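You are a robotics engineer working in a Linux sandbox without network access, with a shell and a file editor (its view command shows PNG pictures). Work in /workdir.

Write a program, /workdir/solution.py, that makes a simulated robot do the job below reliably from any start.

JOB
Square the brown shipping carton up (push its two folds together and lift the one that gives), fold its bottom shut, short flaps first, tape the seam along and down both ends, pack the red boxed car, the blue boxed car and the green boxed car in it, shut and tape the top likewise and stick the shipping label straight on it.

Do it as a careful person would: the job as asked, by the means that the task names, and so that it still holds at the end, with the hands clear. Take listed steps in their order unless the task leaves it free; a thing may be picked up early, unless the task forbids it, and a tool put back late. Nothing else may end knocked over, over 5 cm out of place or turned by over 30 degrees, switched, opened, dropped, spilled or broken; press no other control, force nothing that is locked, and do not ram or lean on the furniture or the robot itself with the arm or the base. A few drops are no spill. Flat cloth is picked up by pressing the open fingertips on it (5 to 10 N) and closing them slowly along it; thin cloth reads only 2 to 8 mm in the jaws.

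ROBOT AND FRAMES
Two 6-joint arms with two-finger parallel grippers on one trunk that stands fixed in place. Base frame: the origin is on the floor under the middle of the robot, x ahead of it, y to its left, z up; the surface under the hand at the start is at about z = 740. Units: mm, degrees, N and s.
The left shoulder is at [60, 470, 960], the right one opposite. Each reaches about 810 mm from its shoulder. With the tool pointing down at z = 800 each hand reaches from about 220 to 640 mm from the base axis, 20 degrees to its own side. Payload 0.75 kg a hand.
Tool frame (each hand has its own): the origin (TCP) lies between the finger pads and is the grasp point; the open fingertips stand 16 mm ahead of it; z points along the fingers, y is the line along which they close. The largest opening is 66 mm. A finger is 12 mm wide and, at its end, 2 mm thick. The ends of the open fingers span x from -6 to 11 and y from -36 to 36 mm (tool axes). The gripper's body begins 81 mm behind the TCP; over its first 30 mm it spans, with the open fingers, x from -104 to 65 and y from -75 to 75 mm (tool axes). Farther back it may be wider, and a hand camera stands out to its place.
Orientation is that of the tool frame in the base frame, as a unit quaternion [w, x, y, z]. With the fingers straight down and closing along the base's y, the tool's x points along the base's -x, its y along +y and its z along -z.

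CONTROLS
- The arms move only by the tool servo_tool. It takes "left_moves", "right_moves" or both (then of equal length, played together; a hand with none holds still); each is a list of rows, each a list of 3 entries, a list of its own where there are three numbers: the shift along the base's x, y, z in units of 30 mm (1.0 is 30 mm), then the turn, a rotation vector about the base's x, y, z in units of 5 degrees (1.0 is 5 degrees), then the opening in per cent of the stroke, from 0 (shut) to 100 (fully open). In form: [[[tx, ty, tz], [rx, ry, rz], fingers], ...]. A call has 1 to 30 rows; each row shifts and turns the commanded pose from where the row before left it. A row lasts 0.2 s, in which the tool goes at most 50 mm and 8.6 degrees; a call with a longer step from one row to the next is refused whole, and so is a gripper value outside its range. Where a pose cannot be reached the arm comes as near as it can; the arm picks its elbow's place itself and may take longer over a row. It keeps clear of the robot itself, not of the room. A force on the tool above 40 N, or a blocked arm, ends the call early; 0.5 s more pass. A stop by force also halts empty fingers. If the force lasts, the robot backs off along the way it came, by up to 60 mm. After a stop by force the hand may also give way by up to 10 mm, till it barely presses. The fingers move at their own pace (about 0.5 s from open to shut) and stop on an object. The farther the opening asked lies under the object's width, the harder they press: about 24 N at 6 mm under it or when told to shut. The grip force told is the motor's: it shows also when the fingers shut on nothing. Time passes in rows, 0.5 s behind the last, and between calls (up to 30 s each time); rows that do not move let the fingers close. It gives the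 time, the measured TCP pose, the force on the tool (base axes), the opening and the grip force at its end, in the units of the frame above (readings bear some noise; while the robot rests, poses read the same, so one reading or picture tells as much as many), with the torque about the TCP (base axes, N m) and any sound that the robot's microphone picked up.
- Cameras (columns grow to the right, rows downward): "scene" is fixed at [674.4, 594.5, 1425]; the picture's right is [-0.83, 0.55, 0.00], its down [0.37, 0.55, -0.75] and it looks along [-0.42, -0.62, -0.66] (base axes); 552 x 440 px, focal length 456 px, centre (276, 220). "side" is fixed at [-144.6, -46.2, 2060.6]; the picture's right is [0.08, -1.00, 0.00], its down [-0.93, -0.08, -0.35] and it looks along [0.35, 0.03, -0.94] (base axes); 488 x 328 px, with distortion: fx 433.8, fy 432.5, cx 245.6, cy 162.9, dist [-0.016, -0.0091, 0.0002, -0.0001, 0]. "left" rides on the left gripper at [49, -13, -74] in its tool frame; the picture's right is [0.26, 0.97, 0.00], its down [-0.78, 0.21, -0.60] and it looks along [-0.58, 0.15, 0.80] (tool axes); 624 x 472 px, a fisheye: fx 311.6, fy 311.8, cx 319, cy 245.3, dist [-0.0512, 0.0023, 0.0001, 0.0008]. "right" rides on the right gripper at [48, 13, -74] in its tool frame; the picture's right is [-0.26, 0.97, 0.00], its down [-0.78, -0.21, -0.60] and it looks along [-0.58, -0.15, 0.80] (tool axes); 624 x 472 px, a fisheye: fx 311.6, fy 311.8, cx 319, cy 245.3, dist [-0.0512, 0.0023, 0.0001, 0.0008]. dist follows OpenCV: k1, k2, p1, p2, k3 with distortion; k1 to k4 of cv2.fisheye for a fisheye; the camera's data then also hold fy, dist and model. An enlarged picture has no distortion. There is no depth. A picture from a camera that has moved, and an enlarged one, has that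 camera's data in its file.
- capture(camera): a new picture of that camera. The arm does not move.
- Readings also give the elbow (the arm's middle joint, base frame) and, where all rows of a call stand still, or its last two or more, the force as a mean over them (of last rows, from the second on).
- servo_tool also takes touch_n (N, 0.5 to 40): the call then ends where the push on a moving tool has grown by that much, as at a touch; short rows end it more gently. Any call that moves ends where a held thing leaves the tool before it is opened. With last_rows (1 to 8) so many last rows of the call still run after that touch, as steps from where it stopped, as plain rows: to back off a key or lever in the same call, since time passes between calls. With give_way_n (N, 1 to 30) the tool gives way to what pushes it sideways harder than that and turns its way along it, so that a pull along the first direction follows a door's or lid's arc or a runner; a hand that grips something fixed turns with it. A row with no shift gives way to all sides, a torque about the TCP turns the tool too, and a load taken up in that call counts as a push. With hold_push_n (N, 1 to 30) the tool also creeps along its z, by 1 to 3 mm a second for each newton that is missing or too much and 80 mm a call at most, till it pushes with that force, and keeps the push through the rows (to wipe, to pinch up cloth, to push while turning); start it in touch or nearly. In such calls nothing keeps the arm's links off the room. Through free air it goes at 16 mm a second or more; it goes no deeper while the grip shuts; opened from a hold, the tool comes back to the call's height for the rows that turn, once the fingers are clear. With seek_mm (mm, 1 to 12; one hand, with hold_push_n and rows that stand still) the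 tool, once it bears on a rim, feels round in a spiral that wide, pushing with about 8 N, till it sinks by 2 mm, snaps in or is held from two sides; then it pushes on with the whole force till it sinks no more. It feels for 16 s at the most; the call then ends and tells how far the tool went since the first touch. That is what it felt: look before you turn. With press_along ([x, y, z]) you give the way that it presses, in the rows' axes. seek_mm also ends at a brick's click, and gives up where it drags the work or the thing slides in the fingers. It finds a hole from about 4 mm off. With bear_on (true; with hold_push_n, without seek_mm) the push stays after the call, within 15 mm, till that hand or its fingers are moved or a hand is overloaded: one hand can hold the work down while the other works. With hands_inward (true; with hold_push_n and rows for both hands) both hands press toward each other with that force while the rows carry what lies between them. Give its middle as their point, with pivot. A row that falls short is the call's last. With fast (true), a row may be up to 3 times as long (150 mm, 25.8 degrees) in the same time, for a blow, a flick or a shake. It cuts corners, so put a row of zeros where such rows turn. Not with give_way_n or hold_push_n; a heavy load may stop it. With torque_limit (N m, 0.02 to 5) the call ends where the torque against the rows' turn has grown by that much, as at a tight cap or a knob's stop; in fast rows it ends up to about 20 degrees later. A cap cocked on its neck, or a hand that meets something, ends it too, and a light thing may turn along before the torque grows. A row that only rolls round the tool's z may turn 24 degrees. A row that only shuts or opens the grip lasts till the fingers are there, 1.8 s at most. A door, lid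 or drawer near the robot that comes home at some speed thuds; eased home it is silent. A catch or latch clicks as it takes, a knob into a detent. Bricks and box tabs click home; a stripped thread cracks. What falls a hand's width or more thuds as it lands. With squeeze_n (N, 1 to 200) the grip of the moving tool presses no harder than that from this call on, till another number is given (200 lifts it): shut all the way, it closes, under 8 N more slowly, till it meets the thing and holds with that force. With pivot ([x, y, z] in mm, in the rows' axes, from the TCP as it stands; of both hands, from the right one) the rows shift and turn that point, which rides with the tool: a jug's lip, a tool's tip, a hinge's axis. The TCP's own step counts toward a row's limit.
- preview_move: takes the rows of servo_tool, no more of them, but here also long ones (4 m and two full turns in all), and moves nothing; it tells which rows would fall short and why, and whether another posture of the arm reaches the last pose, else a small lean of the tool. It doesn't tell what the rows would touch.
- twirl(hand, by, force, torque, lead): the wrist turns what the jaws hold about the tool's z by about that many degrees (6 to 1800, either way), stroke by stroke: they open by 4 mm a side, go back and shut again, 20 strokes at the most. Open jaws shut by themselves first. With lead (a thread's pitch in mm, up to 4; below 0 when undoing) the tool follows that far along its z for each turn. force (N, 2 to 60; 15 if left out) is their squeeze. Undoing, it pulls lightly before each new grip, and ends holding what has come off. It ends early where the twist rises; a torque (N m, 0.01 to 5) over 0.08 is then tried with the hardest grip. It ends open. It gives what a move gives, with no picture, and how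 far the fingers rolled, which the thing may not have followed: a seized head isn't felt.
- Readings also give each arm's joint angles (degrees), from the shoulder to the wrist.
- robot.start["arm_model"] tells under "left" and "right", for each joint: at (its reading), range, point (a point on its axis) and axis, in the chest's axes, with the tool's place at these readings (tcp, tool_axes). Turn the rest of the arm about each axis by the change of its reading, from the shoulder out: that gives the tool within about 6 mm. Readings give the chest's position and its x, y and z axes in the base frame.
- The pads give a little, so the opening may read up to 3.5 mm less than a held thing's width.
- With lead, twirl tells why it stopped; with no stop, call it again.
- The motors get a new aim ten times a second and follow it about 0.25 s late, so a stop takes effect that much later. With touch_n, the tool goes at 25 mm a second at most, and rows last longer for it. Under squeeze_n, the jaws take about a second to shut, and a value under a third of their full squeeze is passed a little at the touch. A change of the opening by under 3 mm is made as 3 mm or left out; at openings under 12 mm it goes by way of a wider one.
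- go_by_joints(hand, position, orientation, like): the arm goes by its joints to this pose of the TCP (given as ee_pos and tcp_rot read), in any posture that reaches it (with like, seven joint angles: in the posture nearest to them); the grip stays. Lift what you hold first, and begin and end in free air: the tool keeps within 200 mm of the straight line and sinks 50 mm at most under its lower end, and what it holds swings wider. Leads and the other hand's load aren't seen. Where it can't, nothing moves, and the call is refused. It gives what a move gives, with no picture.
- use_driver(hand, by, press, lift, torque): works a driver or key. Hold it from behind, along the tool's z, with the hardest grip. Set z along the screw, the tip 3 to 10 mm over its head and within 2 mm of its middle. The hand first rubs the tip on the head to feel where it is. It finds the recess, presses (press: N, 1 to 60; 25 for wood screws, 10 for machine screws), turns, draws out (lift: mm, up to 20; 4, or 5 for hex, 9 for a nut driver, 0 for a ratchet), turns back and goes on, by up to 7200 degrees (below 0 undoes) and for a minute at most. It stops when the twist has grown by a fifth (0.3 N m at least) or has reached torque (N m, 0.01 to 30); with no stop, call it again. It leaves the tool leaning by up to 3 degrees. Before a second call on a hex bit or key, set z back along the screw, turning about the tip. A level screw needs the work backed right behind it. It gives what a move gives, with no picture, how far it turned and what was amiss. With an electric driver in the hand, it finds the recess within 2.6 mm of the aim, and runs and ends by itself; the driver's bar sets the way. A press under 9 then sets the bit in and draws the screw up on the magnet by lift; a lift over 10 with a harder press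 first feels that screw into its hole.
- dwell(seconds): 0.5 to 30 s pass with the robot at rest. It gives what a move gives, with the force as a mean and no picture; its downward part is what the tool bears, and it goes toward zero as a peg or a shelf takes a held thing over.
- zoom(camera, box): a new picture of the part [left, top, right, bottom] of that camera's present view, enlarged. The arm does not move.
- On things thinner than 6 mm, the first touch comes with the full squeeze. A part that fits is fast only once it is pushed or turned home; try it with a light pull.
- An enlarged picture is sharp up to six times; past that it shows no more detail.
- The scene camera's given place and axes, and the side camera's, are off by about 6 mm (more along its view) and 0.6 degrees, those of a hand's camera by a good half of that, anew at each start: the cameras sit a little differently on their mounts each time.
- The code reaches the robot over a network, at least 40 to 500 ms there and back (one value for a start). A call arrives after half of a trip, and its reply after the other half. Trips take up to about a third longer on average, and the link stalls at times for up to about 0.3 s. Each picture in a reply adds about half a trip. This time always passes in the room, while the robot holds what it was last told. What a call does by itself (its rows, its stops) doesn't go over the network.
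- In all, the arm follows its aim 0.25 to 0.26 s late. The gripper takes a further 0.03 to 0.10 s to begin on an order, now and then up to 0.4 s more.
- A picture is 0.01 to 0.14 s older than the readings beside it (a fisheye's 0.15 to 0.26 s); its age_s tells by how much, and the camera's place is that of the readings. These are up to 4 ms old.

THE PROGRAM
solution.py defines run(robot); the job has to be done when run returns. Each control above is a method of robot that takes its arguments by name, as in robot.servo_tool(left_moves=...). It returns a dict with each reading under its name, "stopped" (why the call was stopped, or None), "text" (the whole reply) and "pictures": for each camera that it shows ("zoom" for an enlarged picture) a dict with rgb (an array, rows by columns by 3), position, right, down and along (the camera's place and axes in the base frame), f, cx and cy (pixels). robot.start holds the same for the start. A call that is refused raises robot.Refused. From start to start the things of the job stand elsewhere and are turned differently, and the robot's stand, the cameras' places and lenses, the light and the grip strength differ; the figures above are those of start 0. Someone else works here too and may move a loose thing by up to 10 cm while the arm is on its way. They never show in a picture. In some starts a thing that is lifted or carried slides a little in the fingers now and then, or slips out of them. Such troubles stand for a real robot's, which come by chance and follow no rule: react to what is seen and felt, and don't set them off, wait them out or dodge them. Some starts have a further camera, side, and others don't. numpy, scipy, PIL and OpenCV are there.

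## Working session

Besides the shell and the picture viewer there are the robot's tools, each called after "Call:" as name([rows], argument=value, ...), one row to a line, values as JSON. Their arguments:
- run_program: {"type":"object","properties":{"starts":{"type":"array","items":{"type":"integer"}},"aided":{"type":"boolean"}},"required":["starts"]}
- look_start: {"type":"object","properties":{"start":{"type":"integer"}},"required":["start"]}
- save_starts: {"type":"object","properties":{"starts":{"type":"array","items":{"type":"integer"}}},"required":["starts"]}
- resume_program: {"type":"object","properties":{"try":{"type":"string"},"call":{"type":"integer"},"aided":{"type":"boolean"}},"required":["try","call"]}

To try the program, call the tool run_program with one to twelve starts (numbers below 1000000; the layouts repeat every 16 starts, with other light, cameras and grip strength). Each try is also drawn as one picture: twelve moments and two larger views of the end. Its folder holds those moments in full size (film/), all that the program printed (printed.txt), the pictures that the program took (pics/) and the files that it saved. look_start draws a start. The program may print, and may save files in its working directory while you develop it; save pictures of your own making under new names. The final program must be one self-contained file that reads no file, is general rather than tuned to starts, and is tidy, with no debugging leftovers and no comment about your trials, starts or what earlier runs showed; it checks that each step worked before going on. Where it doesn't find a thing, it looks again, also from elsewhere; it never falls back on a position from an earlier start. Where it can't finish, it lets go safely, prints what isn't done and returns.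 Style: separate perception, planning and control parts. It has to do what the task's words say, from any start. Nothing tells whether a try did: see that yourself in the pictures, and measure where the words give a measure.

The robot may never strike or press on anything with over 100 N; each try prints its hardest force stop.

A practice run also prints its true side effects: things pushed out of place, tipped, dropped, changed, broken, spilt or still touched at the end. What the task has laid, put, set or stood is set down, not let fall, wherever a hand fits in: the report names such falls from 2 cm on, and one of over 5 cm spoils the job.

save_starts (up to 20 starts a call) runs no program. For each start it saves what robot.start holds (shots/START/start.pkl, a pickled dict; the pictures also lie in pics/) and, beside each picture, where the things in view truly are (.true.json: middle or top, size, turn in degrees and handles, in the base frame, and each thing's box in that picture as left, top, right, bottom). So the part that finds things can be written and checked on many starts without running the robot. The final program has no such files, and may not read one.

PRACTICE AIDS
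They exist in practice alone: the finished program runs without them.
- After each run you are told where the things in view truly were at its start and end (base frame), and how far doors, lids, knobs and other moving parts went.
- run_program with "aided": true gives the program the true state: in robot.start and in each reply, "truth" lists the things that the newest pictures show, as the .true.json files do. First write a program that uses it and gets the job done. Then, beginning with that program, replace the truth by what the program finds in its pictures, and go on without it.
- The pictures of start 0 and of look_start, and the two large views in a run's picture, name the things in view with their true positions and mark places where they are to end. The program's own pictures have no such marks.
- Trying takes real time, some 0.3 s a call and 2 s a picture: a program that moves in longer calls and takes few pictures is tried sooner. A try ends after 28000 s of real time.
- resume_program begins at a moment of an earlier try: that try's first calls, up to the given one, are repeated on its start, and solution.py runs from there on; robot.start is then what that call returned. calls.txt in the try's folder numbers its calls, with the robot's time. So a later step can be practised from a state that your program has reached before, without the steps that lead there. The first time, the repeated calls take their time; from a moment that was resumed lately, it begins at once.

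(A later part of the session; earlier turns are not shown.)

```bash
cd /workdir && cat src/h_plan.py
```

```text
# ---------------------------------------------------------------- planning: steps and obstacles

# A step: where each hand goes, the force with which it then pushes, and the speed.
Step = namedtuple("Step", "hands pushes speed", defaults=[None, 40.0])
# A grip: the tool before a thing, at it, and once the pads have set the thing square to them; all in the thing's frame.
Grip = namedtuple("Grip", "before at level")
CAMERA_EDGE, TIP_MIDDLE, BACK_EDGE = vec(9, 0, 17), vec(3.2, 0, 17), vec(-2.5, 0, 17)
SLACK = {side: np.zeros(3) for side in SIDES}


def reaching(point, R, nose=TIP_MIDDLE):
    """The tool pose with these axes that has its nose at a point."""
    return Pose(point - R @ nose, R)


def track(steps, side):
    return [step.hands[side] for step in steps if side in step.hands]


def one_hand(side, poses, push=None, speed=60.0):
    return [Step({side: pose}, None if push is None else {side: push}, speed) for pose in poses]


def taking_steps(side, place, grip):
    """Up to a thing, round it and up with it."""
    return one_hand(side, [place @ grip.before, place @ grip.at, (place @ grip.level).shifted(0, 0, 100)])


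def setting_steps(side, place, grip):
    pose = place @ grip.level
    return one_hand(side, [pose.shifted(0, 0, 100), pose], speed=40)


def choose(options, rate, enough=20.0):
    """Of (option, cost) pairs, the option whose least rating, less its cost, is greatest; and that rating."""
    def worth(rating):
        return min(rating, 2 * rating - 6)

    best, most = (None, -np.inf), -80.0
    for option, cost in sorted(options, key=lambda pair: pair[1]):
        least, ratings = enough, iter(rate(option))
        while worth(least) - cost > most:
            rating = next(ratings, None)
            if rating is None:
                best, most = (option, least), worth(least) - cost
            else:
                least = min(least, rating)
    return best


def stations(xs, ys, yaws, height, usual=None):
    """Level frames to choose from, with a cost for straying from the usual one, or from the first."""
    frames = [Pose((x, y, TABLE + height), rot_z(yaw)) for x in xs for y in ys for yaw in yaws]
    return [(frame, vec(*frame.gap(usual or frames[0])) @ (1 / 25, 1 / 6)) for frame in frames]


def between(start, goal, count):
    return [start.toward(goal, share) for share in np.linspace(0, 1, count)]


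def facing(carton, direction):
    """The same carton, with the seam counted from the end that suits a direction."""
    if carton.rim.x @ direction >= 0:
        return carton
    return carton._replace(rim=carton.rim @ Pose(R=rot_z(180)), flaps=np.roll(carton.flaps, 2))


def with_flaps(carton, long, angle):
    return carton._replace(flaps=np.where(np.arange(4) % 2 == long, angle, carton.flaps))


def carton_box(carton):
    """A block round the carton and its flaps."""
    angles = np.radians(carton.flaps)
    out = 74 * np.maximum(-np.sin(angles), 0) + np.tile(sheared(HALF_WALLS @ np.eye(2, 3), abs(carton.skew))[:2] + 1.5, 2)
    return Box.between(carton.rim, (-out[2], -out[3], -carton.depth), (out[0], out[1], 3 + 71 * np.cos(angles).max()))


def car_boxes(car):
    return {"box": Box(car, CAR)}


def gun_boxes(gun):
    return {"handle": Box.between(gun, (-157, -11, 0), (-20, 11, 45)),
            "roll": Box.between(gun, (-20, -30, 0), (88, 79, 58)),
            "nose": Box.between(gun, (80, -50, 0), (152, 15, 58))}


def feeder_boxes(label):
    return {"body": Box.between(label, (-60, -36, -75), (60, 84, 0)),
            "label": Box.between(label, (-38, -57, -2), (38, -36, 0))}


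def leaflet_boxes(leaflet):
    board = leaflet.turned(leaflet.x, -np.degrees(np.arctan2(*LEAFLET_TOP[1:])))
    return {"board": Box.between(board, (-215, -5, -40), (215, 110, 300)),
            "foot": Box.between(leaflet, (-215, 10, 0), (215, 200, 30))}


def dragging_steps(start, goal, spot, lean):
    """Both hands press on a level face, at a spot and opposite it, and drag the face's frame to a goal."""
    spots = {side: SIDE[side] * spot for side in SIDES}
    path = [facing_hands(frame.at(spots["left"]), frame.at(spots["right"]), lean, BACK_EDGE)
            for frame in between(start, goal, 4)]
    ways = {side: goal.at(spots[side]) - start.at(spots[side]) for side in SIDES}
    pressing = {side: -5 * EZ for side in SIDES}
    dragging = {side: 4 * way / max(np.linalg.norm(way), 15) - 5 * EZ for side, way in ways.items()}
    above = [{side: pose.shifted(0, 0, 45) for side, pose in hands.items()} for hands in (path[0], path[-1])]
    return [Step(above[0], SLACK), Step(path[0], SLACK), Step(path[0], pressing), Step(path[0], dragging),
            *[Step(hands, dragging) for hands in path[1:]], Step(path[-1], pressing), Step(path[-1], SLACK), Step(above[1])]


# ---------------------------------------------------------------- planning: squaring

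ON_FOLD, FOLD_LEAN, FINGER_WIDTH, OFF_MIDDLE = -15.0, 16.0, 11.5, 40.0
FLAT_TO_MIDDLE = Pose((SHORT / 2, 0, 9))
FLAT_SPOTS = [vec(120, 0, 0), vec(90, 0, 0), vec(105, -40, 0), vec(105, 40, 0)]
# The walls' angle, the force along the diagonal, and the left hand's lean.
GIVING = [(8, 15, 19), (16, 14.5, 22), (25, 12, 22), (35, 8, 22)]
OPENING = [(45, 6, 22), (60, 4.6, 25), (73, 3.9, 28), (85, 3.4, 31), (66, 1.8, 27), (46, 0, 22)]
# How far folded card springs back (degrees), and the moment at which the four folds yield (N mm).
SPRINGBACK, YIELDING = 44.0, 400.0
RAISINGS = [((side, dip, slant), dip / 4 + slant / 10) for side in SIDES for dip in (35, 45, 55) for slant in (10, 25)]


def facing_hands(left, right, lean, nose=CAMERA_EDGE):
    """Both hands at two points, leaning away from each other."""
    across = unit((right - left) * vec(1, 1, 0))
    return {side: reaching(point, axes_zx(turn(np.cross(EZ, across), SIDE[side] * lean) @ -EZ, -SIDE[side] * across), nose)
            for side, point in zip(SIDES, (left, right))}


def outer_folds(flat, angle, gap=0.0, lean=FOLD_LEAN):
    """Where the fingertips meet the two folds of the lying carton; the left ones just clear the table."""
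    return (flat.at(-LONG / 2 - gap, ON_FOLD, FINGER_WIDTH * heading(lean)[1]),
            flat.at(vec(LONG / 2 + gap, ON_FOLD, 3) + SHORT * rot_y(-angle)[:, 0]))


def beside_folds(flat, angle, gap, lift=0.0):
    return facing_hands(*np.add(outer_folds(flat, angle, gap), lift * EZ), FOLD_LEAN)


def pushing_folds(flat, strokes):
    """Push the two folds together and lift the right one, which gives."""
    steps = []
    for angle, force, lean in strokes:
        left, right = outer_folds(flat, angle, 0, lean)
        hands = {**facing_hands(left, right, lean), "right": facing_hands(left, right, FOLD_LEAN)["right"]}
        push = force * unit(right - left)
        steps.append(Step(hands, {"left": (push @ flat.x) * flat.x - force / 5 * EZ, "right": 0.5 * EZ - push}, 30))
    return steps


def feeling_steps(flat):
    """Come down beside the flat carton's folds till the fingertips bear on the table."""
    over, near, on = (beside_folds(flat, 0, 6, lift) for lift in (50, 25, 0))
    return [Step(over), Step(near), Step(on, None, 30), Step(on, {side: -6 * EZ for side in SIDES})]


def opening_steps(flat, angle, place):
    """Come to the folds and make them give; slide the carton to a place, open it wide, and come away."""
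    return ([Step(beside_folds(flat, angle, 6), SLACK), Step(beside_folds(flat, angle, -2), None, 15)]
            + pushing_folds(flat, [(angle, 11, FOLD_LEAN)] + [stroke for stroke in GIVING if stroke[0] > angle]),
            pushing_folds(place, OPENING) + [Step(beside_folds(place, 41, 12, lift), SLACK) for lift in (8, 60)])


def lifted(steps, lifts):
    return [step._replace(hands={side: pose.shifted(0, 0, lifts[side]) for side, pose in step.hands.items()})
            for step in steps]


def wall_frame(tube, number):
    """A frame in the middle of a flap's crease, x along the crease and z up the flap."""
    along = sheared(heading(90 * number + 90), tube.skew)
    return tube.rim @ Pose(sheared(CREASES[number] * vec(1, 1, 0), tube.skew), axes_zx(EZ, along))


def tipped(tube, tip):
    """The lying carton, tipped up over its far edge."""
    edge = tube.rim.at(sheared(vec(0, -HALF_WALLS[1], -RIM_ON_FLAPS), tube.skew))
    return tube._replace(rim=tube.rim.turned(tube.rim.x, -tip, about=edge))


def raising_steps(tube, place, side, dip, slant):
    """A dipping hand hooks the lying carton's upper flap and lifts; it pinches the flap and hangs the carton upright."""
    pinch = reaching(vec(45, 0, 42), axes_zx(rot_y(-SIDE[side] * slant) @ -EZ, -SIDE[side] * EX))
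    hooking = [wall_frame(tipped(tube, tip), 1) @ pinch.shifted(0, -20, 0).turned(EX, askew, about=74 * EZ)
               for tip, askew in ((0, dip), (6, dip - 12), (16, dip / 2), (32, 0))]
    first, last = (wall_frame(each, 1) @ pinch for each in (tipped(tube, 32), tube._replace(rim=place)))
    carrying = [first.toward(last, share).shifted(0, 0, lift) for share, lift in ((0, 0), (0.2, 45), (0.6, 60), (1, 30), (1, 0))]
    return (one_hand(side, [hooking[0].advanced(-50)] + hooking, speed=40),
            one_hand(side, carrying + [last.advanced(-50)]))


def bending_steps(tube, past):
    """Both hands go round the standing carton's short flaps by its blunt corners, pull it past square, and come away."""
    sense, start = np.copysign(1, tube.skew), abs(tube.skew)

    def step(skew, strain=0.0, inward=0.0, back=0.0):
        hands = {side: wall_frame(tube._replace(skew=sense * skew), number) @ Pose(inward * EY, turn(EX, 11))
                 @ reaching(vec(-sense * OFF_MIDDLE, 0, 42 + back), axes_zx(-EZ, -SIDE[side] * EX))
                 for side, number in zip(SIDES, (2, 0))}
        apart = hands["right"].at(TIP_MIDDLE) - hands["left"].at(TIP_MIDDLE)
        pull = apart * min(strain / SPRINGBACK, 1) * YIELDING / (2 * OFF_MIDDLE * LONG * heading(skew)[0])
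        return Step(hands, {"left": -pull, "right": pull})

    return ([step(start, 0, 7, 55), step(start, 0, 7), step(start)],
            [step(skew, start - skew) for skew in np.linspace(start, -past, 7)[1:]]
            + [step(-share * past, share * past) for share in (0.6, 0.3, 0)], [step(0, 0, 7), step(0, 0, 7, 55)])


# ---------------------------------------------------------------- planning: flaps

class Flap:
    """One flap, by its crease and the level direction that leads out of the carton there."""

    def __init__(self, rim, number):
        self.out, self.crease = rim.R @ heading(90 * number), rim.at(CREASES[number])
        self.along = np.cross(EZ, self.out)

    def inward(self, angle):
        """The direction in which the flap is pushed shut."""
        return turn(self.along, -angle) @ -self.out

    def face(self, angle, radius):
        """A point on the outer face."""
        return self.crease + turn(self.along, -angle) @ EZ * radius - 1.9 * self.inward(angle)

    def hand(self, angle, radius, lean, camera_out=False):
        """The pose in which a hand that leans outward has its fingertips on the flap."""
        R = axes_zx(turn(self.along, lean) @ -EZ, (EZ - self.out) * (-1 if camera_out else 1))
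        rocked = 5.8 * abs(np.sin(np.radians(90 - angle - lean)))
        return reaching(self.face(angle, radius), rot_z(20) @ R if camera_out else R).advanced(-rocked)


def folding_steps(rim, long, strokes, speed=40.0):
    """Both hands fold two facing flaps; a stroke is an angle, a radius, the hands' lean and a force."""
    flaps = {"left": Flap(rim, 1 if long else 2), "right": Flap(rim, 3 if long else 0)}
    return [Step({side: flap.hand(angle, radius, lean, long and side == "right") for side, flap in flaps.items()},
                 {side: force * flap.inward(angle) for side, flap in flaps.items()}, speed)
            for angle, radius, lean, force in strokes]


def short_flap_steps(rim, angle=0.0):
    """Fold the short flaps well past shut, so that they stay down; and come away."""
    away = folding_steps(rim, False, [(100, 31, 29, 4), (50, 40, 29, 0)], 60)
    away.append(Step({side: pose.advanced(-70) for side, pose in away[-1].hands.items()}, SLACK, 120))
    return folding_steps(rim, False, [(angle - 16, 55, 80, 0), (angle, 55, 80, 0), (8, 55, 76, 5), (20, 55, 66, 5),
                                      (40, 53, 48, 5), (65, 46, 32, 5.5), (92, 33, 29, 7.5), (114, 30, 29, 9),
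                                      (138, 29, 28, 11)]), away


def long_flap_steps(rim, angle=0.0):
    """Bring the long flaps to where they bear on the short ones; shut them from there; and come away."""
    away = folding_steps(rim, True, [(50, 55, 50, 0), (25, 70, 50, 0)], 60)
    away.append(Step({side: pose.advanced(-40) for side, pose in away[-1].hands.items()}, SLACK, 100))
    return (folding_steps(rim, True, [(angle - 18, 60, 80, 0), (angle, 60, 80, 0), (angle / 2 + 2, 60, 80, 4),
                                      (8, 60, 78, 5), (17, 60, 72, 7), (21, 60, 70, 11), (24, 60, 70, 14)], 20),
            folding_steps(rim, True, [(35, 60, 58, 8), (50, 58, 52, 7), (70, 55, 50, 7), (90, 50, 50, 8)], 30), away)


def spreading_steps(rim):
    """Bend both long flaps outward from inside."""
    flaps = {"left": Flap(rim, 1), "right": Flap(rim, 3)}
    return [Step({side: reaching(flap.face(angle, radius) + (3.8 + gap) * flap.inward(angle),
                                 axes_zx(turn(flap.along, lean) @ -EZ, -flap.out), BACK_EDGE)
                  for side, flap in flaps.items()},
                 {side: -force * flap.inward(angle) for side, flap in flaps.items()})
            for angle, radius, lean, gap, force in ((0, 92, 14, 20, 0), (0, 58, 14, 20, 0), (8, 58, 14, 0, 0),
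                                                    (0, 58, 14, 0, 5), (-20, 58, 16, 0, 6), (-45, 58, 25, 0, 6),
                                                    (-15, 60, 14, 12, 0), (-10, 100, 14, 10, 0))]


FLAP_PINCHES = [((lean, camera), abs(lean - 12) / 6) for lean in (0, 12, 24) for camera in (1, -1)]


def sliding_steps(carton, goal, lean, camera):
    """The right hand pinches the near long flap and slides the carton to a goal, from and to free air."""
    flap, angle = Flap(carton.rim @ Pose(sheared(CREASES[3], carton.skew) - CREASES[3]), 3), carton.flaps[3]
    up = turn(flap.along, -angle) @ EZ
    grip = reaching(flap.crease + up * 48, axes_zx(turn(flap.inward(angle), lean) @ -up, camera * carton.rim.x))
    path = [rim @ carton.rim.inv() @ grip for rim in between(carton.rim, goal, 5)]
    return one_hand("right", [grip.advanced(-50)] + path + [path[-1].advanced(-50)])


# ---------------------------------------------------------------- planning: turning the carton over
#
# The body is a frame in the middle between the walls, x along the seam and z toward the end that is still open.

BODY_CORNERS = np.array([(x, y, z) for x in (-HALF_WALLS[0], HALF_WALLS[0]) for y in (-HALF_WALLS[1], HALF_WALLS[1])
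                         for z in (-55.2, 126.4)])


def set_on_table(body, height=0.0):
    return body.shifted(0, 0, TABLE + height - body.at(BODY_CORNERS)[:, 2].min())


def open_carton(body):
    return Carton(body @ BODY_TO_RIM, RIM_ON_BOTTOM, np.zeros(4))


def quarter_turn(body, goal, spot, last_lean):
    """Both hands press the long walls at one spot and roll the carton over by a right angle."""
    camera, steps = goal.R.T @ -EZ, []
    rolling = [(share, 20, 0, 8, 70) for share in np.linspace(0, 1, 7)]
    for share, height, gap, force, speed in [(0, 0, 25, 0, 40), (0, 0, 0, 0, 40), (0, 0, 0, 8, 40), *rolling,
                                             (1, -2, 0, 7, 30), (1, -2, 0, 0, 30), (1, 5, 25, 0, 40)]:
        R = body.toward(goal, share).R
        carried = set_on_table(Pose((1 - share) * body.at(spot) + share * goal.at(spot) - R @ spot, R), height)
        lean, hands, pushes = last_lean * max(0.0, 4 * share - 3), {}, {}
        for side in SIDES:
            inward = SIDE[side] * np.sign(body.y[1]) * carried.y
            hands[side] = reaching(carried.at(spot) - inward * (HALF_WALLS[1] + gap + 0.1 * lean),
                                   axes_zx(turn(np.cross(EZ, inward), lean) @ inward, R @ camera))
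            pushes[side] = force * inward + 0.6 * EZ * (height > 10)
        steps.append(Step(hands, pushes, speed))
    return steps


def turning_over(body, station, sense):
    """The body on its side and on its bottom at the station, each with the spot that is pressed and the lean."""
    axis = station.y * np.sign(station.y @ body.y)
    down = np.column_stack([np.cross(axis, -EZ), axis, -EZ])
    lying, upright = (set_on_table(Pose(station.p, turn(station.y, sense * angle) @ down)) for angle in (90, 180))
    along = 45 * np.sign(lying.x[2])
    return (lying, vec(along, 0, -21), 0), (upright, vec(along, 0, 37), 12)


# ---------------------------------------------------------------- planning: taping

ROLLER, ROLLER_RADIUS, PINCH = vec(138, -37, 29), 12.5, vec(-41, 0, 20)
ON_WALL, ON_TOP = HALF_WALLS[0] + ROLLER_RADIUS, 1.9 + ROLLER_RADIUS
GUN_BALLS = np.concatenate([
    Box.between(Pose(), (-157, -11, 14), (-27, 11, 44)).balls(), Box.between(Pose(), (-5, -15, 0), (75, 65, 58)).balls(30),
    [(*(vec(34, 25, z) + 39 * heading(a)), 15) for a in range(0, 360, 30) for z in (14, 44)],
    [(x, y, z, r) for x, y, r in ((138, -37, 12.5), (126, -15, 10), (103, -5, 14)) for z in (10, 29, 48)]])
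GUN_GRIP = reaching(vec(-35, 0, 13), axes_zx(rot_y(-35) @ -EZ, EX))
# Once lifted, the gun's nose sinks between the pads.
HANGING_GUN = GUN_GRIP.inv() @ Pose(PINCH, rot_y(19)) @ Pose(-PINCH)
GUN_OPENING = 50
GUN_GRIPS = [(Grip(at.shifted(turn(EX, roll) @ EZ * 60), at, GUN_GRIP), abs(roll) / 1.5)
             for roll in (0, -9, 9, -18, 18, -27, 27)
             for at in [GUN_GRIP.turned(EX, roll, vec(0, 0, 25)).shifted(0, 0, max(0, abs(roll) - 18) / 3)]]


def gun_steps(rim, held, strokes, left=None):
    """A stroke gives the roller's place along the seam and over the rim, the gun's slope, and the push."""
    steps = []
    for along, height, slope, ahead, up in strokes:
        R = axes_zx(-rim.y, turn(rim.y, slope) @ rim.x)
        gun = Pose(rim.at(along, 0, height) - R @ ROLLER, R)
        pushes = {"right": up * EZ - ahead * rim.x, **({} if left is None else {"left": left})}
        steps.append(Step({"right": gun @ held.inv()}, pushes, 25))
    return steps


# The flatter the gun points at an end wall, the less the push there pries it out of the pads.
GUN_SLOPES = {(far, near): (115 - far) / 3 + (near - 27) / 2.5 for far in (115, 108, 100) for near in (27, 32, 37)}
Stroke = namedtuple("Stroke", "before_far onto_far up_far off_far onto_top along_top to_edge onto_near down_near tear_off")


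def tape_stroke(far, near, push=0.0):
    """The parts of one strip, with the gun's slope at the two end walls and the push on them."""
    return Stroke(
        before_far=[(136, -10, far - 4, 0, 0), (128, -46, far, 0, 0)],
        onto_far=[(ON_WALL, -46, far, 0, 0), (ON_WALL, -38, far, push, 1)],
        up_far=[(ON_WALL, -28, far, push, 1), (ON_WALL, -10, far, push, 1)],
        off_far=[(ON_WALL, -5, far, 2.5, 1), (ON_WALL, -3, far - 8, 1, 1)],
        onto_top=[(117, 10, 94, 1, 2), (111, 18, 88, 1, 2), (93, 18, 84, 1.5, 1),
                  (93, ON_TOP, 82, 1.5, -9), (45, ON_TOP, 78, 1.5, -10), (45, ON_TOP, 78, 0.5, -10)],
        along_top=[(-10, ON_TOP, 63, 1.2, -10), (-58, ON_TOP, 52, 1, -10)],
        to_edge=[(-85, ON_TOP, 50, 1, -9), (-100, ON_TOP, 48, 1, -5), (-113, 13, 40, 1, -2), (-123, 4, near + 3, 1, -2),
                 (-124, -6, near, 1, -2)],
        onto_near=[(-ON_WALL, -6, near, 0, -1), (-ON_WALL, 0, near, -push - 1, -1)],
        down_near=[(-ON_WALL, -30, near, -push - 1, -2), (-ON_WALL, -47, near, -push - 1, -2)],
        tear_off=[(-121, -38, near + 4, 0, 0), (-150, -15, 45, 0, 0), (-160, 25, 62, 0, 0), (-166, 62, 68, 0, 0)])


def roller_sunk(gun, lag, rim):
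    """How far the roller lies below its aim, where the gun has swung in the pads till it lags so at an end wall."""
    way = np.cross(gun.z, gun.at(ROLLER) - gun.at(PINCH))
    return lag[2] - way[2] * (lag @ rim.x) / (way @ rim.x)


def over_both_flaps(rim, height, along=-55.0, across=0.0, lean=18.0):
    """The left hand, fingertips spread across the seam."""
    return reaching(rim.at(along, across, height), axes_zx(turn(rim.y, -lean) @ -EZ, -rim.x))


def behind_the_gun(rim, height):
    """The left hand, shut, on the far flap beside the tape."""
    return reaching(rim.at(28, 35, height), axes_zx(turn(rim.R @ heading(210), 22) @ -EZ, -rim.y))


# ---------------------------------------------------------------- planning: packing
#
# A car's frame lies in the middle of its box, x along it. The hand takes it by one end and leans over the other,
# which keeps the hand's body between the flaps.

FLOOR = TABLE + 7.6
BERTHS = ((61.0, 31.0), (-61.0, -31.0), (0.0, 0.0))


def car_grips(holds, rolls):
    """Grips from either end; a hold is a place along the car and the hand's lean along it."""
    grips = []
    for end, (along, lean), roll in product((0, 180), holds, rolls):
        level = Pose(R=rot_z(end)) @ reaching(vec(along, 0, CAR[2] / 2 - 19), axes_zx(rot_y(lean) @ -EZ, EX))
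        at = level.turned(EX, roll, about=10 * EZ)
        grips.append((Grip(at.advanced(-60), at, level), abs(roll) / 1.5 + abs(lean) / 15))
    return grips


PACKING_GRIPS = car_grips([(-38, 28)], (0, -12, 12))
SHIFTING_GRIPS = car_grips([(0, 0), (10, 25), (-10, -25), (35, 45), (-35, -40)], (0, -18, 18))


def berth(rim, size, number, height):
    """Where a car is let go: across the carton, and at its ends rolled so that the hand leans to the middle."""
    along, roll = BERTHS[number]
    R = turn(rim.y, -roll) @ rim.R @ rot_z(90)
    return Pose(vec(*rim.at(along, 0, 0)[:2], FLOOR + height + np.abs(R[2]) @ size / 2), R)


def packing_steps(carton, size, number, held):
    """Over the carton, inside it, and down; the last car stops short so that the fingers open above the others."""
    rim = facing(carton, heading(45)).rim
    return one_hand("left", [berth(rim, size, number, height) @ held.inv() for height in (195, 70, 9 * (number == 2))])


# ---------------------------------------------------------------- planning: the label

LABEL_BALLS = Box.between(Pose(), (-38, -57, -24), (38, 57, 2)).balls()
LABEL_PINCH, LABEL_DROOP, LABEL_ACROSS = vec(0, -43, 0), 14.0, -31.0
TOP_SPOTS = [vec(72, -48, 0), vec(82, -20, 0)]
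DABS = (-30, -48, -12, 4, 20, 35, 49)


def label_hand(pitch, slant, camera):
    """The hand at the label's free end, dipping by pitch and turned by slant in the plane of its pads."""
    plane = turn(EX, -pitch)
    return reaching(LABEL_PINCH, axes_zy(plane @ heading(90 - slant), -camera * plane[:, 2]))


def label_grips(slant, camera):
    poses = {pitch: label_hand(pitch, slant, camera) for pitch in (33, 27, 37, 41, 46)}
    return [(Grip(pose.shifted(0, -32, 0), pose, pose), abs(pitch - 33) / 4) for pitch, pose in poses.items()]


def drooping(label):
    return label @ Pose(LABEL_PINCH, turn(EX, -LABEL_DROOP)) @ Pose(-LABEL_PINCH)


def label_seat(rim):
    """Where the label goes: lengthwise on one long flap, between the seam and the edge."""
    return rim @ Pose((0, LABEL_ACROSS, 2.2), rot_z(90))


def laying_steps(seat, held, pitch=17.0):
    """The hanging far edge touches first; the hand then sinks and draws back, which unrolls the label."""
    touch, poses = 100 * np.sin(np.radians(pitch + LABEL_DROOP)), []
    for height in (touch + 45, touch + 12, 0.8 * touch, 0.5 * touch, 12):
        pinch = seat.at(0, 57 - np.sqrt(100 ** 2 - min(height, touch) ** 2), height)
        R = turn(seat.x, -pitch) @ seat.R
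        poses.append(Pose(pinch - R @ LABEL_PINCH, R) @ held.inv())
    return one_hand("right", poses, speed=30)


def leaving_steps(seat, hand):
    """Draw the open fingers off the label's end."""
    away = hand.shifted(-43 * seat.y)
    return one_hand("right", [away], speed=25) + one_hand("right", [away.shifted(0, 0, 50)])


def on_label(rim, along, height):
    return over_both_flaps(rim, 2.2 + height, along, LABEL_ACROSS, 25.0)


def dabbing_steps(rim, along):
    """The left hand presses the label down at one place, and lifts."""
    above, on = on_label(rim, along, 18), on_label(rim, along, 0)
    return one_hand("left", [above, on], np.zeros(3), 50) + one_hand("left", [on], -8 * EZ) + one_hand("left", [above], np.zeros(3))
```

```bash
cd /workdir && cat src/k_ctrl.py
```

```text
# ---------------------------------------------------------------- control

ROW_SECONDS = 0.2
STROKE = 66.0
NOTHING = np.zeros((0, 4))


class Trouble(Exception):
    """A step did not come off."""


class Arm:
    """One arm: where it truly is (pose), where it is meant to be (aim) and what it was told (sent).

    Its joints sag under gravity and stick within a dead band, so orders lead the aim by both."""

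    SAG = vec(0.13, 0.143, 0.167, 0.58, 0.58, 0.58)
    GIVE = vec(0.68, 0.2, 0.19, 1.15, 0.45, 1.5)
    STICK = vec(0.14, 0.28, 0.26, 0.15, 0.15, 0.15)
    STICK_UNDER_LOAD = vec(0, 0.06, 0.03, 0.1, 0.1, 0.1)

    def __init__(self, side):
        self.side = side
        self.errors = ArmErrors(side)
        self.sent = None
        self.grip = STROKE
        self.hold()

    def read(self, reply):
        key = self.side + "_"
        self.reading = Pose(reply[key + "ee_pos"], from_quat(reply[key + "tcp_rot"]))
        self.joints = np.array(reply[key + "joint angles"], float)[[0, 1, 3, 4, 5, 6]]
        self.force = np.array(reply.get(key + "mean force", reply[key + "ft_force"]), float)
        self.opening = float(reply[key + "opening"])
        if self.sent is None:
            self.give_in()

    @property
    def pose(self):
        return self.errors.tool(self.joints) @ arm_chain(self.side, self.joints)[2].inv() @ self.reading

    @property
    def tip(self):
        return self.pose.at(self.nose)

    def lag(self):
        """From where the nose is to where it is meant to be."""
        return self.aim.at(self.nose) - self.tip

    def hand(self, opening=None):
        """Balls that make up the hand and what it holds."""
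        opening = max(self.grip, self.opening) if opening is None else opening
        return np.concatenate([hand_balls(self.side, opening), self.burden])

    def hold(self, balls=NOTHING, load=None, nose=TIP_MIDDLE):
        """Note what the hand holds: its balls, its mass and middle, and the point that does the pushing."""
        self.burden, self.load, self.nose = balls, load, nose

    def balls(self):
        return arm_balls(self.side, self.posture, self.errors, self.hand())

    def give_in(self):
        """Take the present place as the aim, as the robot does after a stop."""
        self.sent, self.aim, self.posture = self.reading, self.pose, self.joints
        self.lean, self.trim, self.push = np.zeros(6), np.zeros(6), np.zeros(3)

    def recalibrate(self, errors):
        self.errors, self.aim = errors, errors.tool(self.posture)

    def order(self, aim, push):
        """Take on a new aim and a force to push with there; returns the pose to ask for."""
        joints = self.errors.joints(aim, self.posture)
        if joints is None:
            raise Trouble(f"the {self.side} arm cannot reach {aim.p.round()}")
        own, lever = own_weight(self.side, joints), levers(self.side, joints, self.nose)
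        borne = -lever @ push
        if self.load:
            borne += levers(self.side, joints, self.load[1])[:, 2] * -9.81 * self.load[0]
        bracing = self.GIVE * (lever @ (push - self.push))
        self.lean = np.clip(self.lean + (joints - self.posture + bracing) / 0.1, -1, 1)
        self.trim = self.trim * np.exp(-np.abs(joints - self.posture).max() / 25)
        self.aim, self.posture, self.push = aim, joints, push
        stick = self.STICK + self.STICK_UNDER_LOAD * np.abs(own + borne)
        return arm_chain(self.side, joints + self.lean * stick - self.SAG * own - self.GIVE * borne + self.trim)[2]

    def compliance(self):
        """How far (mm) the nose gives for each newton, as a matrix."""
        lever = levers(self.side, self.posture, self.nose)
        return lever.T @ (np.radians(self.GIVE)[:, None] * lever) * 1000

    def felt(self):
        """The force with which the nose pushes, from how the joints are deflected."""
        miss = self.posture - self.errors.joints(self.pose, self.posture)
        doubt = self.STICK + self.STICK_UNDER_LOAD * np.abs(own_weight(self.side, self.posture))
        bends = levers(self.side, self.posture, self.nose) * (self.GIVE / doubt)[:, None]
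        return self.push + np.linalg.solve(bends.T @ bends + np.eye(3) / 400, bends.T @ (miss / doubt))

    def row(self, aim, push):
        """The row of servo_tool that heads for an aim."""
        order = self.order(aim, push)
        shift, spun = order.p - self.sent.p, to_rotvec(order.R @ self.sent.R.T)
        shift *= min(1.0, 49.0 / max(np.linalg.norm(shift), 1e-9))
        spun *= min(1.0, 8.5 / max(np.linalg.norm(spun), 1e-9))
        self.sent = moved_camera(self.sent, np.append(shift, spun))
        return [np.round(shift / 30, 6).tolist(), np.round(spun / 5, 6).tolist(), self.grip / STROKE * 100]

    def correct(self):
        """Lead each joint further toward its aim by what it now falls short."""
        miss = np.clip(self.posture - self.errors.joints(self.pose, self.posture), -2, 2)
        astray = np.abs(miss) > 0.08
        self.trim = self.trim + np.where(astray & (self.lean * np.sign(miss) > 0.5), miss, 0)
        self.lean = np.where(astray, np.sign(miss), self.lean)


class Rig:
    """The robot's controls, in terms of true poses."""

    def __init__(self, robot):
        self.robot = robot
        self.arms = {side: Arm(side) for side in SIDES}
        self.left, self.right = self.arms["left"], self.arms["right"]
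        self.table_tints = {}
        self.things = {}
        self.sounds = ""
        self.note(robot.start)

    def note(self, reply):
        self.sounds += "".join(line for line in reply.get("text", "").splitlines() if line.startswith("heard"))
        for arm in self.arms.values():
            arm.read(reply)
        return reply

    def steps(self, paths, speed, spin):
        """One aim per row for each hand, through its waypoints, the hands keeping step."""
        aims = {side: [self.arms[side].aim] for side in paths}
        for leg in range(max(len(path) for path in paths.values())):
            ends = {side: path[min(leg, len(path) - 1)] for side, path in paths.items()}
            gaps = [aims[side][-1].gap(end) for side, end in ends.items()]
            count = max(1, int(np.ceil(max(max(mm / speed, deg / spin) for mm, deg in gaps) / ROW_SECONDS)))
            for side, end in ends.items():
                start = aims[side][-1]
                aims[side] += [start.toward(end, (k + 1) / count) for k in range(count)]
        return {side: poses[1:] for side, poses in aims.items()}

    def move(self, paths=None, grips=None, pushes=None, speed=180.0, spin=35.0, rest=0, **options):
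        """Straight moves through waypoints, openings in mm, pushes in N; returns why they were stopped, or None."""
        paths = {side: [path] if isinstance(path, Pose) else list(path) for side, path in (paths or {}).items()}
        for side, grip in (grips or {}).items():
            self.arms[side].grip = float(np.clip(grip, 0, STROKE))
            paths.setdefault(side, [self.arms[side].aim])
        for side in pushes or {}:
            paths.setdefault(side, [self.arms[side].aim] * 3)
        return self.play(self.steps(paths, speed, spin), rest, pushes, **options)

    def play(self, aims, rest=0, pushes=None, **options):
        """Send one row for each aim; each hand's push changes evenly on the way."""
        plans = {}
        for side, poses in aims.items():
            now = self.arms[side].push
            plan = list(zip(poses, np.linspace(now, (pushes or {}).get(side, now), len(poses) + 1)[1:]))
            plans[side] = plan + plan[-1:] * rest
        for first in range(0, len(next(iter(plans.values()))), 30):
            rows = {side + "_moves": [self.arms[side].row(aim, push) for aim, push in plan[first:first + 30]]
                    for side, plan in plans.items()}
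            stopped = self.note(self.robot.servo_tool(**rows, **options))["stopped"]
            if stopped:
                for side in aims:
                    self.arms[side].give_in()
                return stopped
        return None

    def perform(self, steps, lag=30.0):
        """Run steps one by one; a stop, or a hand that stays far behind its aim, is trouble.

        Open fingers hold nothing, so it is no trouble where the robot stops because a thing has left them."""
        for step in steps:
            loose = all(arm.grip > 10 and not len(arm.burden) for arm in map(self.arms.get, step.hands))
            for _ in range(4):
                stopped = self.move(step.hands, pushes=step.pushes, speed=step.speed, spin=22, rest=1)
                if not (stopped and loose and "left the tool" in stopped):
                    break
            if stopped:
                raise Trouble(stopped)
            if any(np.linalg.norm(self.arms[side].lag()) > lag for side in step.hands):
                raise Trouble("a hand strayed from its way")

    def grip(self, side, opening):
        """Work the fingers; returns the opening that they come to."""
        self.move(grips={side: opening}, rest=3)
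        return self.arms[side].opening

    def dwell(self, seconds):
        self.note(self.robot.dwell(seconds=seconds))

    def settle(self, *sides, within=1.5):
        """Trim out what is left between aim and place, in free air."""
        for _ in range(3):
            astray = [arm for arm in map(self.arms.get, sides) if max(arm.aim.gap(arm.pose)) > within]
            if not astray:
                return
            for arm in astray:
                arm.correct()
            self.play({arm.side: [arm.aim] for arm in astray}, rest=1)

    def back_off(self, *sides, by=45.0):
        """End all pushing and draw hands back, against their fingers' direction and a little upward."""
        self.move({side: self.arms[side].pose for side in sides}, pushes={side: np.zeros(3) for side in sides}, rest=1)
        ways = {side: [arm.aim.shifted(by * way) for way in (0.4 * EZ - arm.aim.z, 0.7 * EZ - 0.4 * arm.aim.z, EZ)
                       if self.room(side).follow([arm.aim.shifted(by * way)], arm.posture)]
                for side, arm in self.arms.items() if side in sides}
        if any(ways.values()):
            self.move({side: way[0] for side, way in ways.items() if way}, speed=70, rest=1)

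    def room(self, side, without=(), hand=None, alone=False):
        """What an arm has to keep clear of, leaving out the things whose names begin as given."""
        arm, other = self.arms[side], self.arms[SIDES[side == "left"]]
        boxes = {name: box for name, box in {**FIXTURES, **self.things}.items() if not name.startswith(tuple(without))}
        return Room(side, arm.errors, arm.hand() if hand is None else hand, boxes, None if alone else other.balls())

    def best_posture(self, side, poses, without=(), hand=None):
        return self.room(side, without, hand, alone=True).best_posture(poses, self.arms[side].posture)

    def ease(self, steps, grips, without=("carton",)):
        """The room (mm) that each hand, empty and so far open, has on these steps."""
        for side, grip in grips.items():
            yield self.best_posture(side, track(steps, side), without, hand_balls(side, grip))[1]

    def clearance(self, boxes, without):
        """The least distance from these blocks to other things."""
        return self.room("left", ("table", *without)).block_gaps(np.concatenate([box.balls(26) for box in boxes])).min()

    def begin(self, steps, grips, without=("carton",), pace=1.0):
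        """Bring each hand to the start of the steps, in the posture from which it follows them best."""
        postures = {side: self.best_posture(side, track(steps, side), without, self.arms[side].hand(grip))[0]
                    for side, grip in grips.items()}
        if any(posture is None for posture in postures.values()):
            raise Trouble("it is out of reach")
        for number, side in enumerate(grips):
            if number == 0:
                self.make_way(side, postures[side])
            self.go(side, postures[side], grips[side], pace)
        self.settle(*grips)

    def make_way(self, side, posture):
        """Park the other arm if it is idle and stands where this one is to go."""
        other = self.arms[SIDES[side == "left"]]
        if not other.push.any() and not len(other.burden) and self.room(side).gaps(posture)[-1] < 45:
            self.park(other.side)

    def park(self, *sides):
        for side in sides:
            self.go(side, rest_joints(side))

    def go(self, side, posture, grip=None, pace=1.0):
        """Take an arm round all known things to a posture."""
        arm = self.arms[side]
        if np.abs(posture - arm.posture).max() < 0.05 and grip in (None, arm.grip):
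            return
        route = self.room(side, hand=arm.hand(max(grip or 0, arm.grip, arm.opening))).route(arm.posture, posture)
        if route is None:
            raise Trouble(f"the {side} arm finds no way")
        arm.grip = arm.grip if grip is None else grip
        stopped = self.travel(side, route, pace)
        if not stopped and np.linalg.norm(arm.lag()) > 20:
            stopped = self.swing(side, posture)
        if stopped:
            raise Trouble(f"the {side} arm was stopped on its way: {stopped}")

    def travel(self, side, route, pace=1.0):
        """Move by the joints through postures; where the wrist is nearly straight, rows won't do."""
        arm, postures = self.arms[side], []
        arm.trim = np.zeros(6)
        route = [arm.posture] + list(np.reshape(route, (-1, 6)))
        for a, b in zip(route, route[1:]):
            probes = [arm.errors.tool(q) for q in np.linspace(a, b, 9)]
            mm, deg = 8 * np.max([p.gap(q) for p, q in zip(probes, probes[1:])], axis=0)
            count = int(max(mm / 215, deg / 38, np.abs(b - a).max() / 46) / pace / ROW_SECONDS) + 1
            postures += list(np.linspace(a, b, count + 1)[1:])
        while postures:
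            bent = [q[4] * np.sign(arm.posture[4]) > WRIST_BENT for q in postures]
            count = bent.index(False) if False in bent else len(bent)
            rows, postures = [arm.errors.tool(q) for q in postures[:count]], postures[count:]
            stopped = rows and self.play({side: rows}, 0 if postures else 2, {side: np.zeros(3)})
            if postures and not stopped:
                beyond = [k for k, q in enumerate(postures) if abs(q[4]) > WRIST_BENT] or [len(postures) - 1]
                for count in beyond[:9:2]:
                    stopped = self.swing(side, postures[count])
                    if stopped != "refused":
                        break
                postures = postures[min(count + 1, len(postures) - 1):] if abs(arm.posture[4]) > WRIST_BENT else []
            if stopped:
                return stopped
        return None

    def swing(self, side, joints):
        """Go to a posture by the joints."""
        arm, pose = self.arms[side], arm_chain(side, joints)[2]
        try:
            stopped = self.note(self.robot.go_by_joints(
                hand=side, position=pose.p.tolist(), orientation=to_quat(pose.R),
                like=np.insert(joints, 2, 0.0).tolist()))["stopped"]
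        except self.robot.Refused:
            return "refused"
        arm.give_in()
        if not stopped:
            arm.sent, arm.aim, arm.posture = pose, arm.errors.tool(joints), joints
        return stopped

    def view(self, camera, picture):
        """A picture with the camera's true pose, its colour cast and what the robot itself hides of it."""
        view = View(picture)
        view.camera = camera
        if camera in self.arms:
            arm = self.arms[camera]
            view.joints = nearest_joints(camera, arm.reading, arm.joints)
            view.mount = arm.reading.inv() @ view.pose
            view.pose = arm.errors.camera(view)
        view = view.without(np.concatenate([arm_balls(side, arm.joints, arm.errors, hand_balls(side, arm.opening))
                                            for side, arm in self.arms.items()]))
        if camera not in self.table_tints:
            self.table_tints[camera] = table_tint(view)
        view.table_tint = self.table_tints[camera]
        return view

    def look(self, camera):
        return self.view(camera, self.robot.capture(camera=camera)["pictures"][camera])
```

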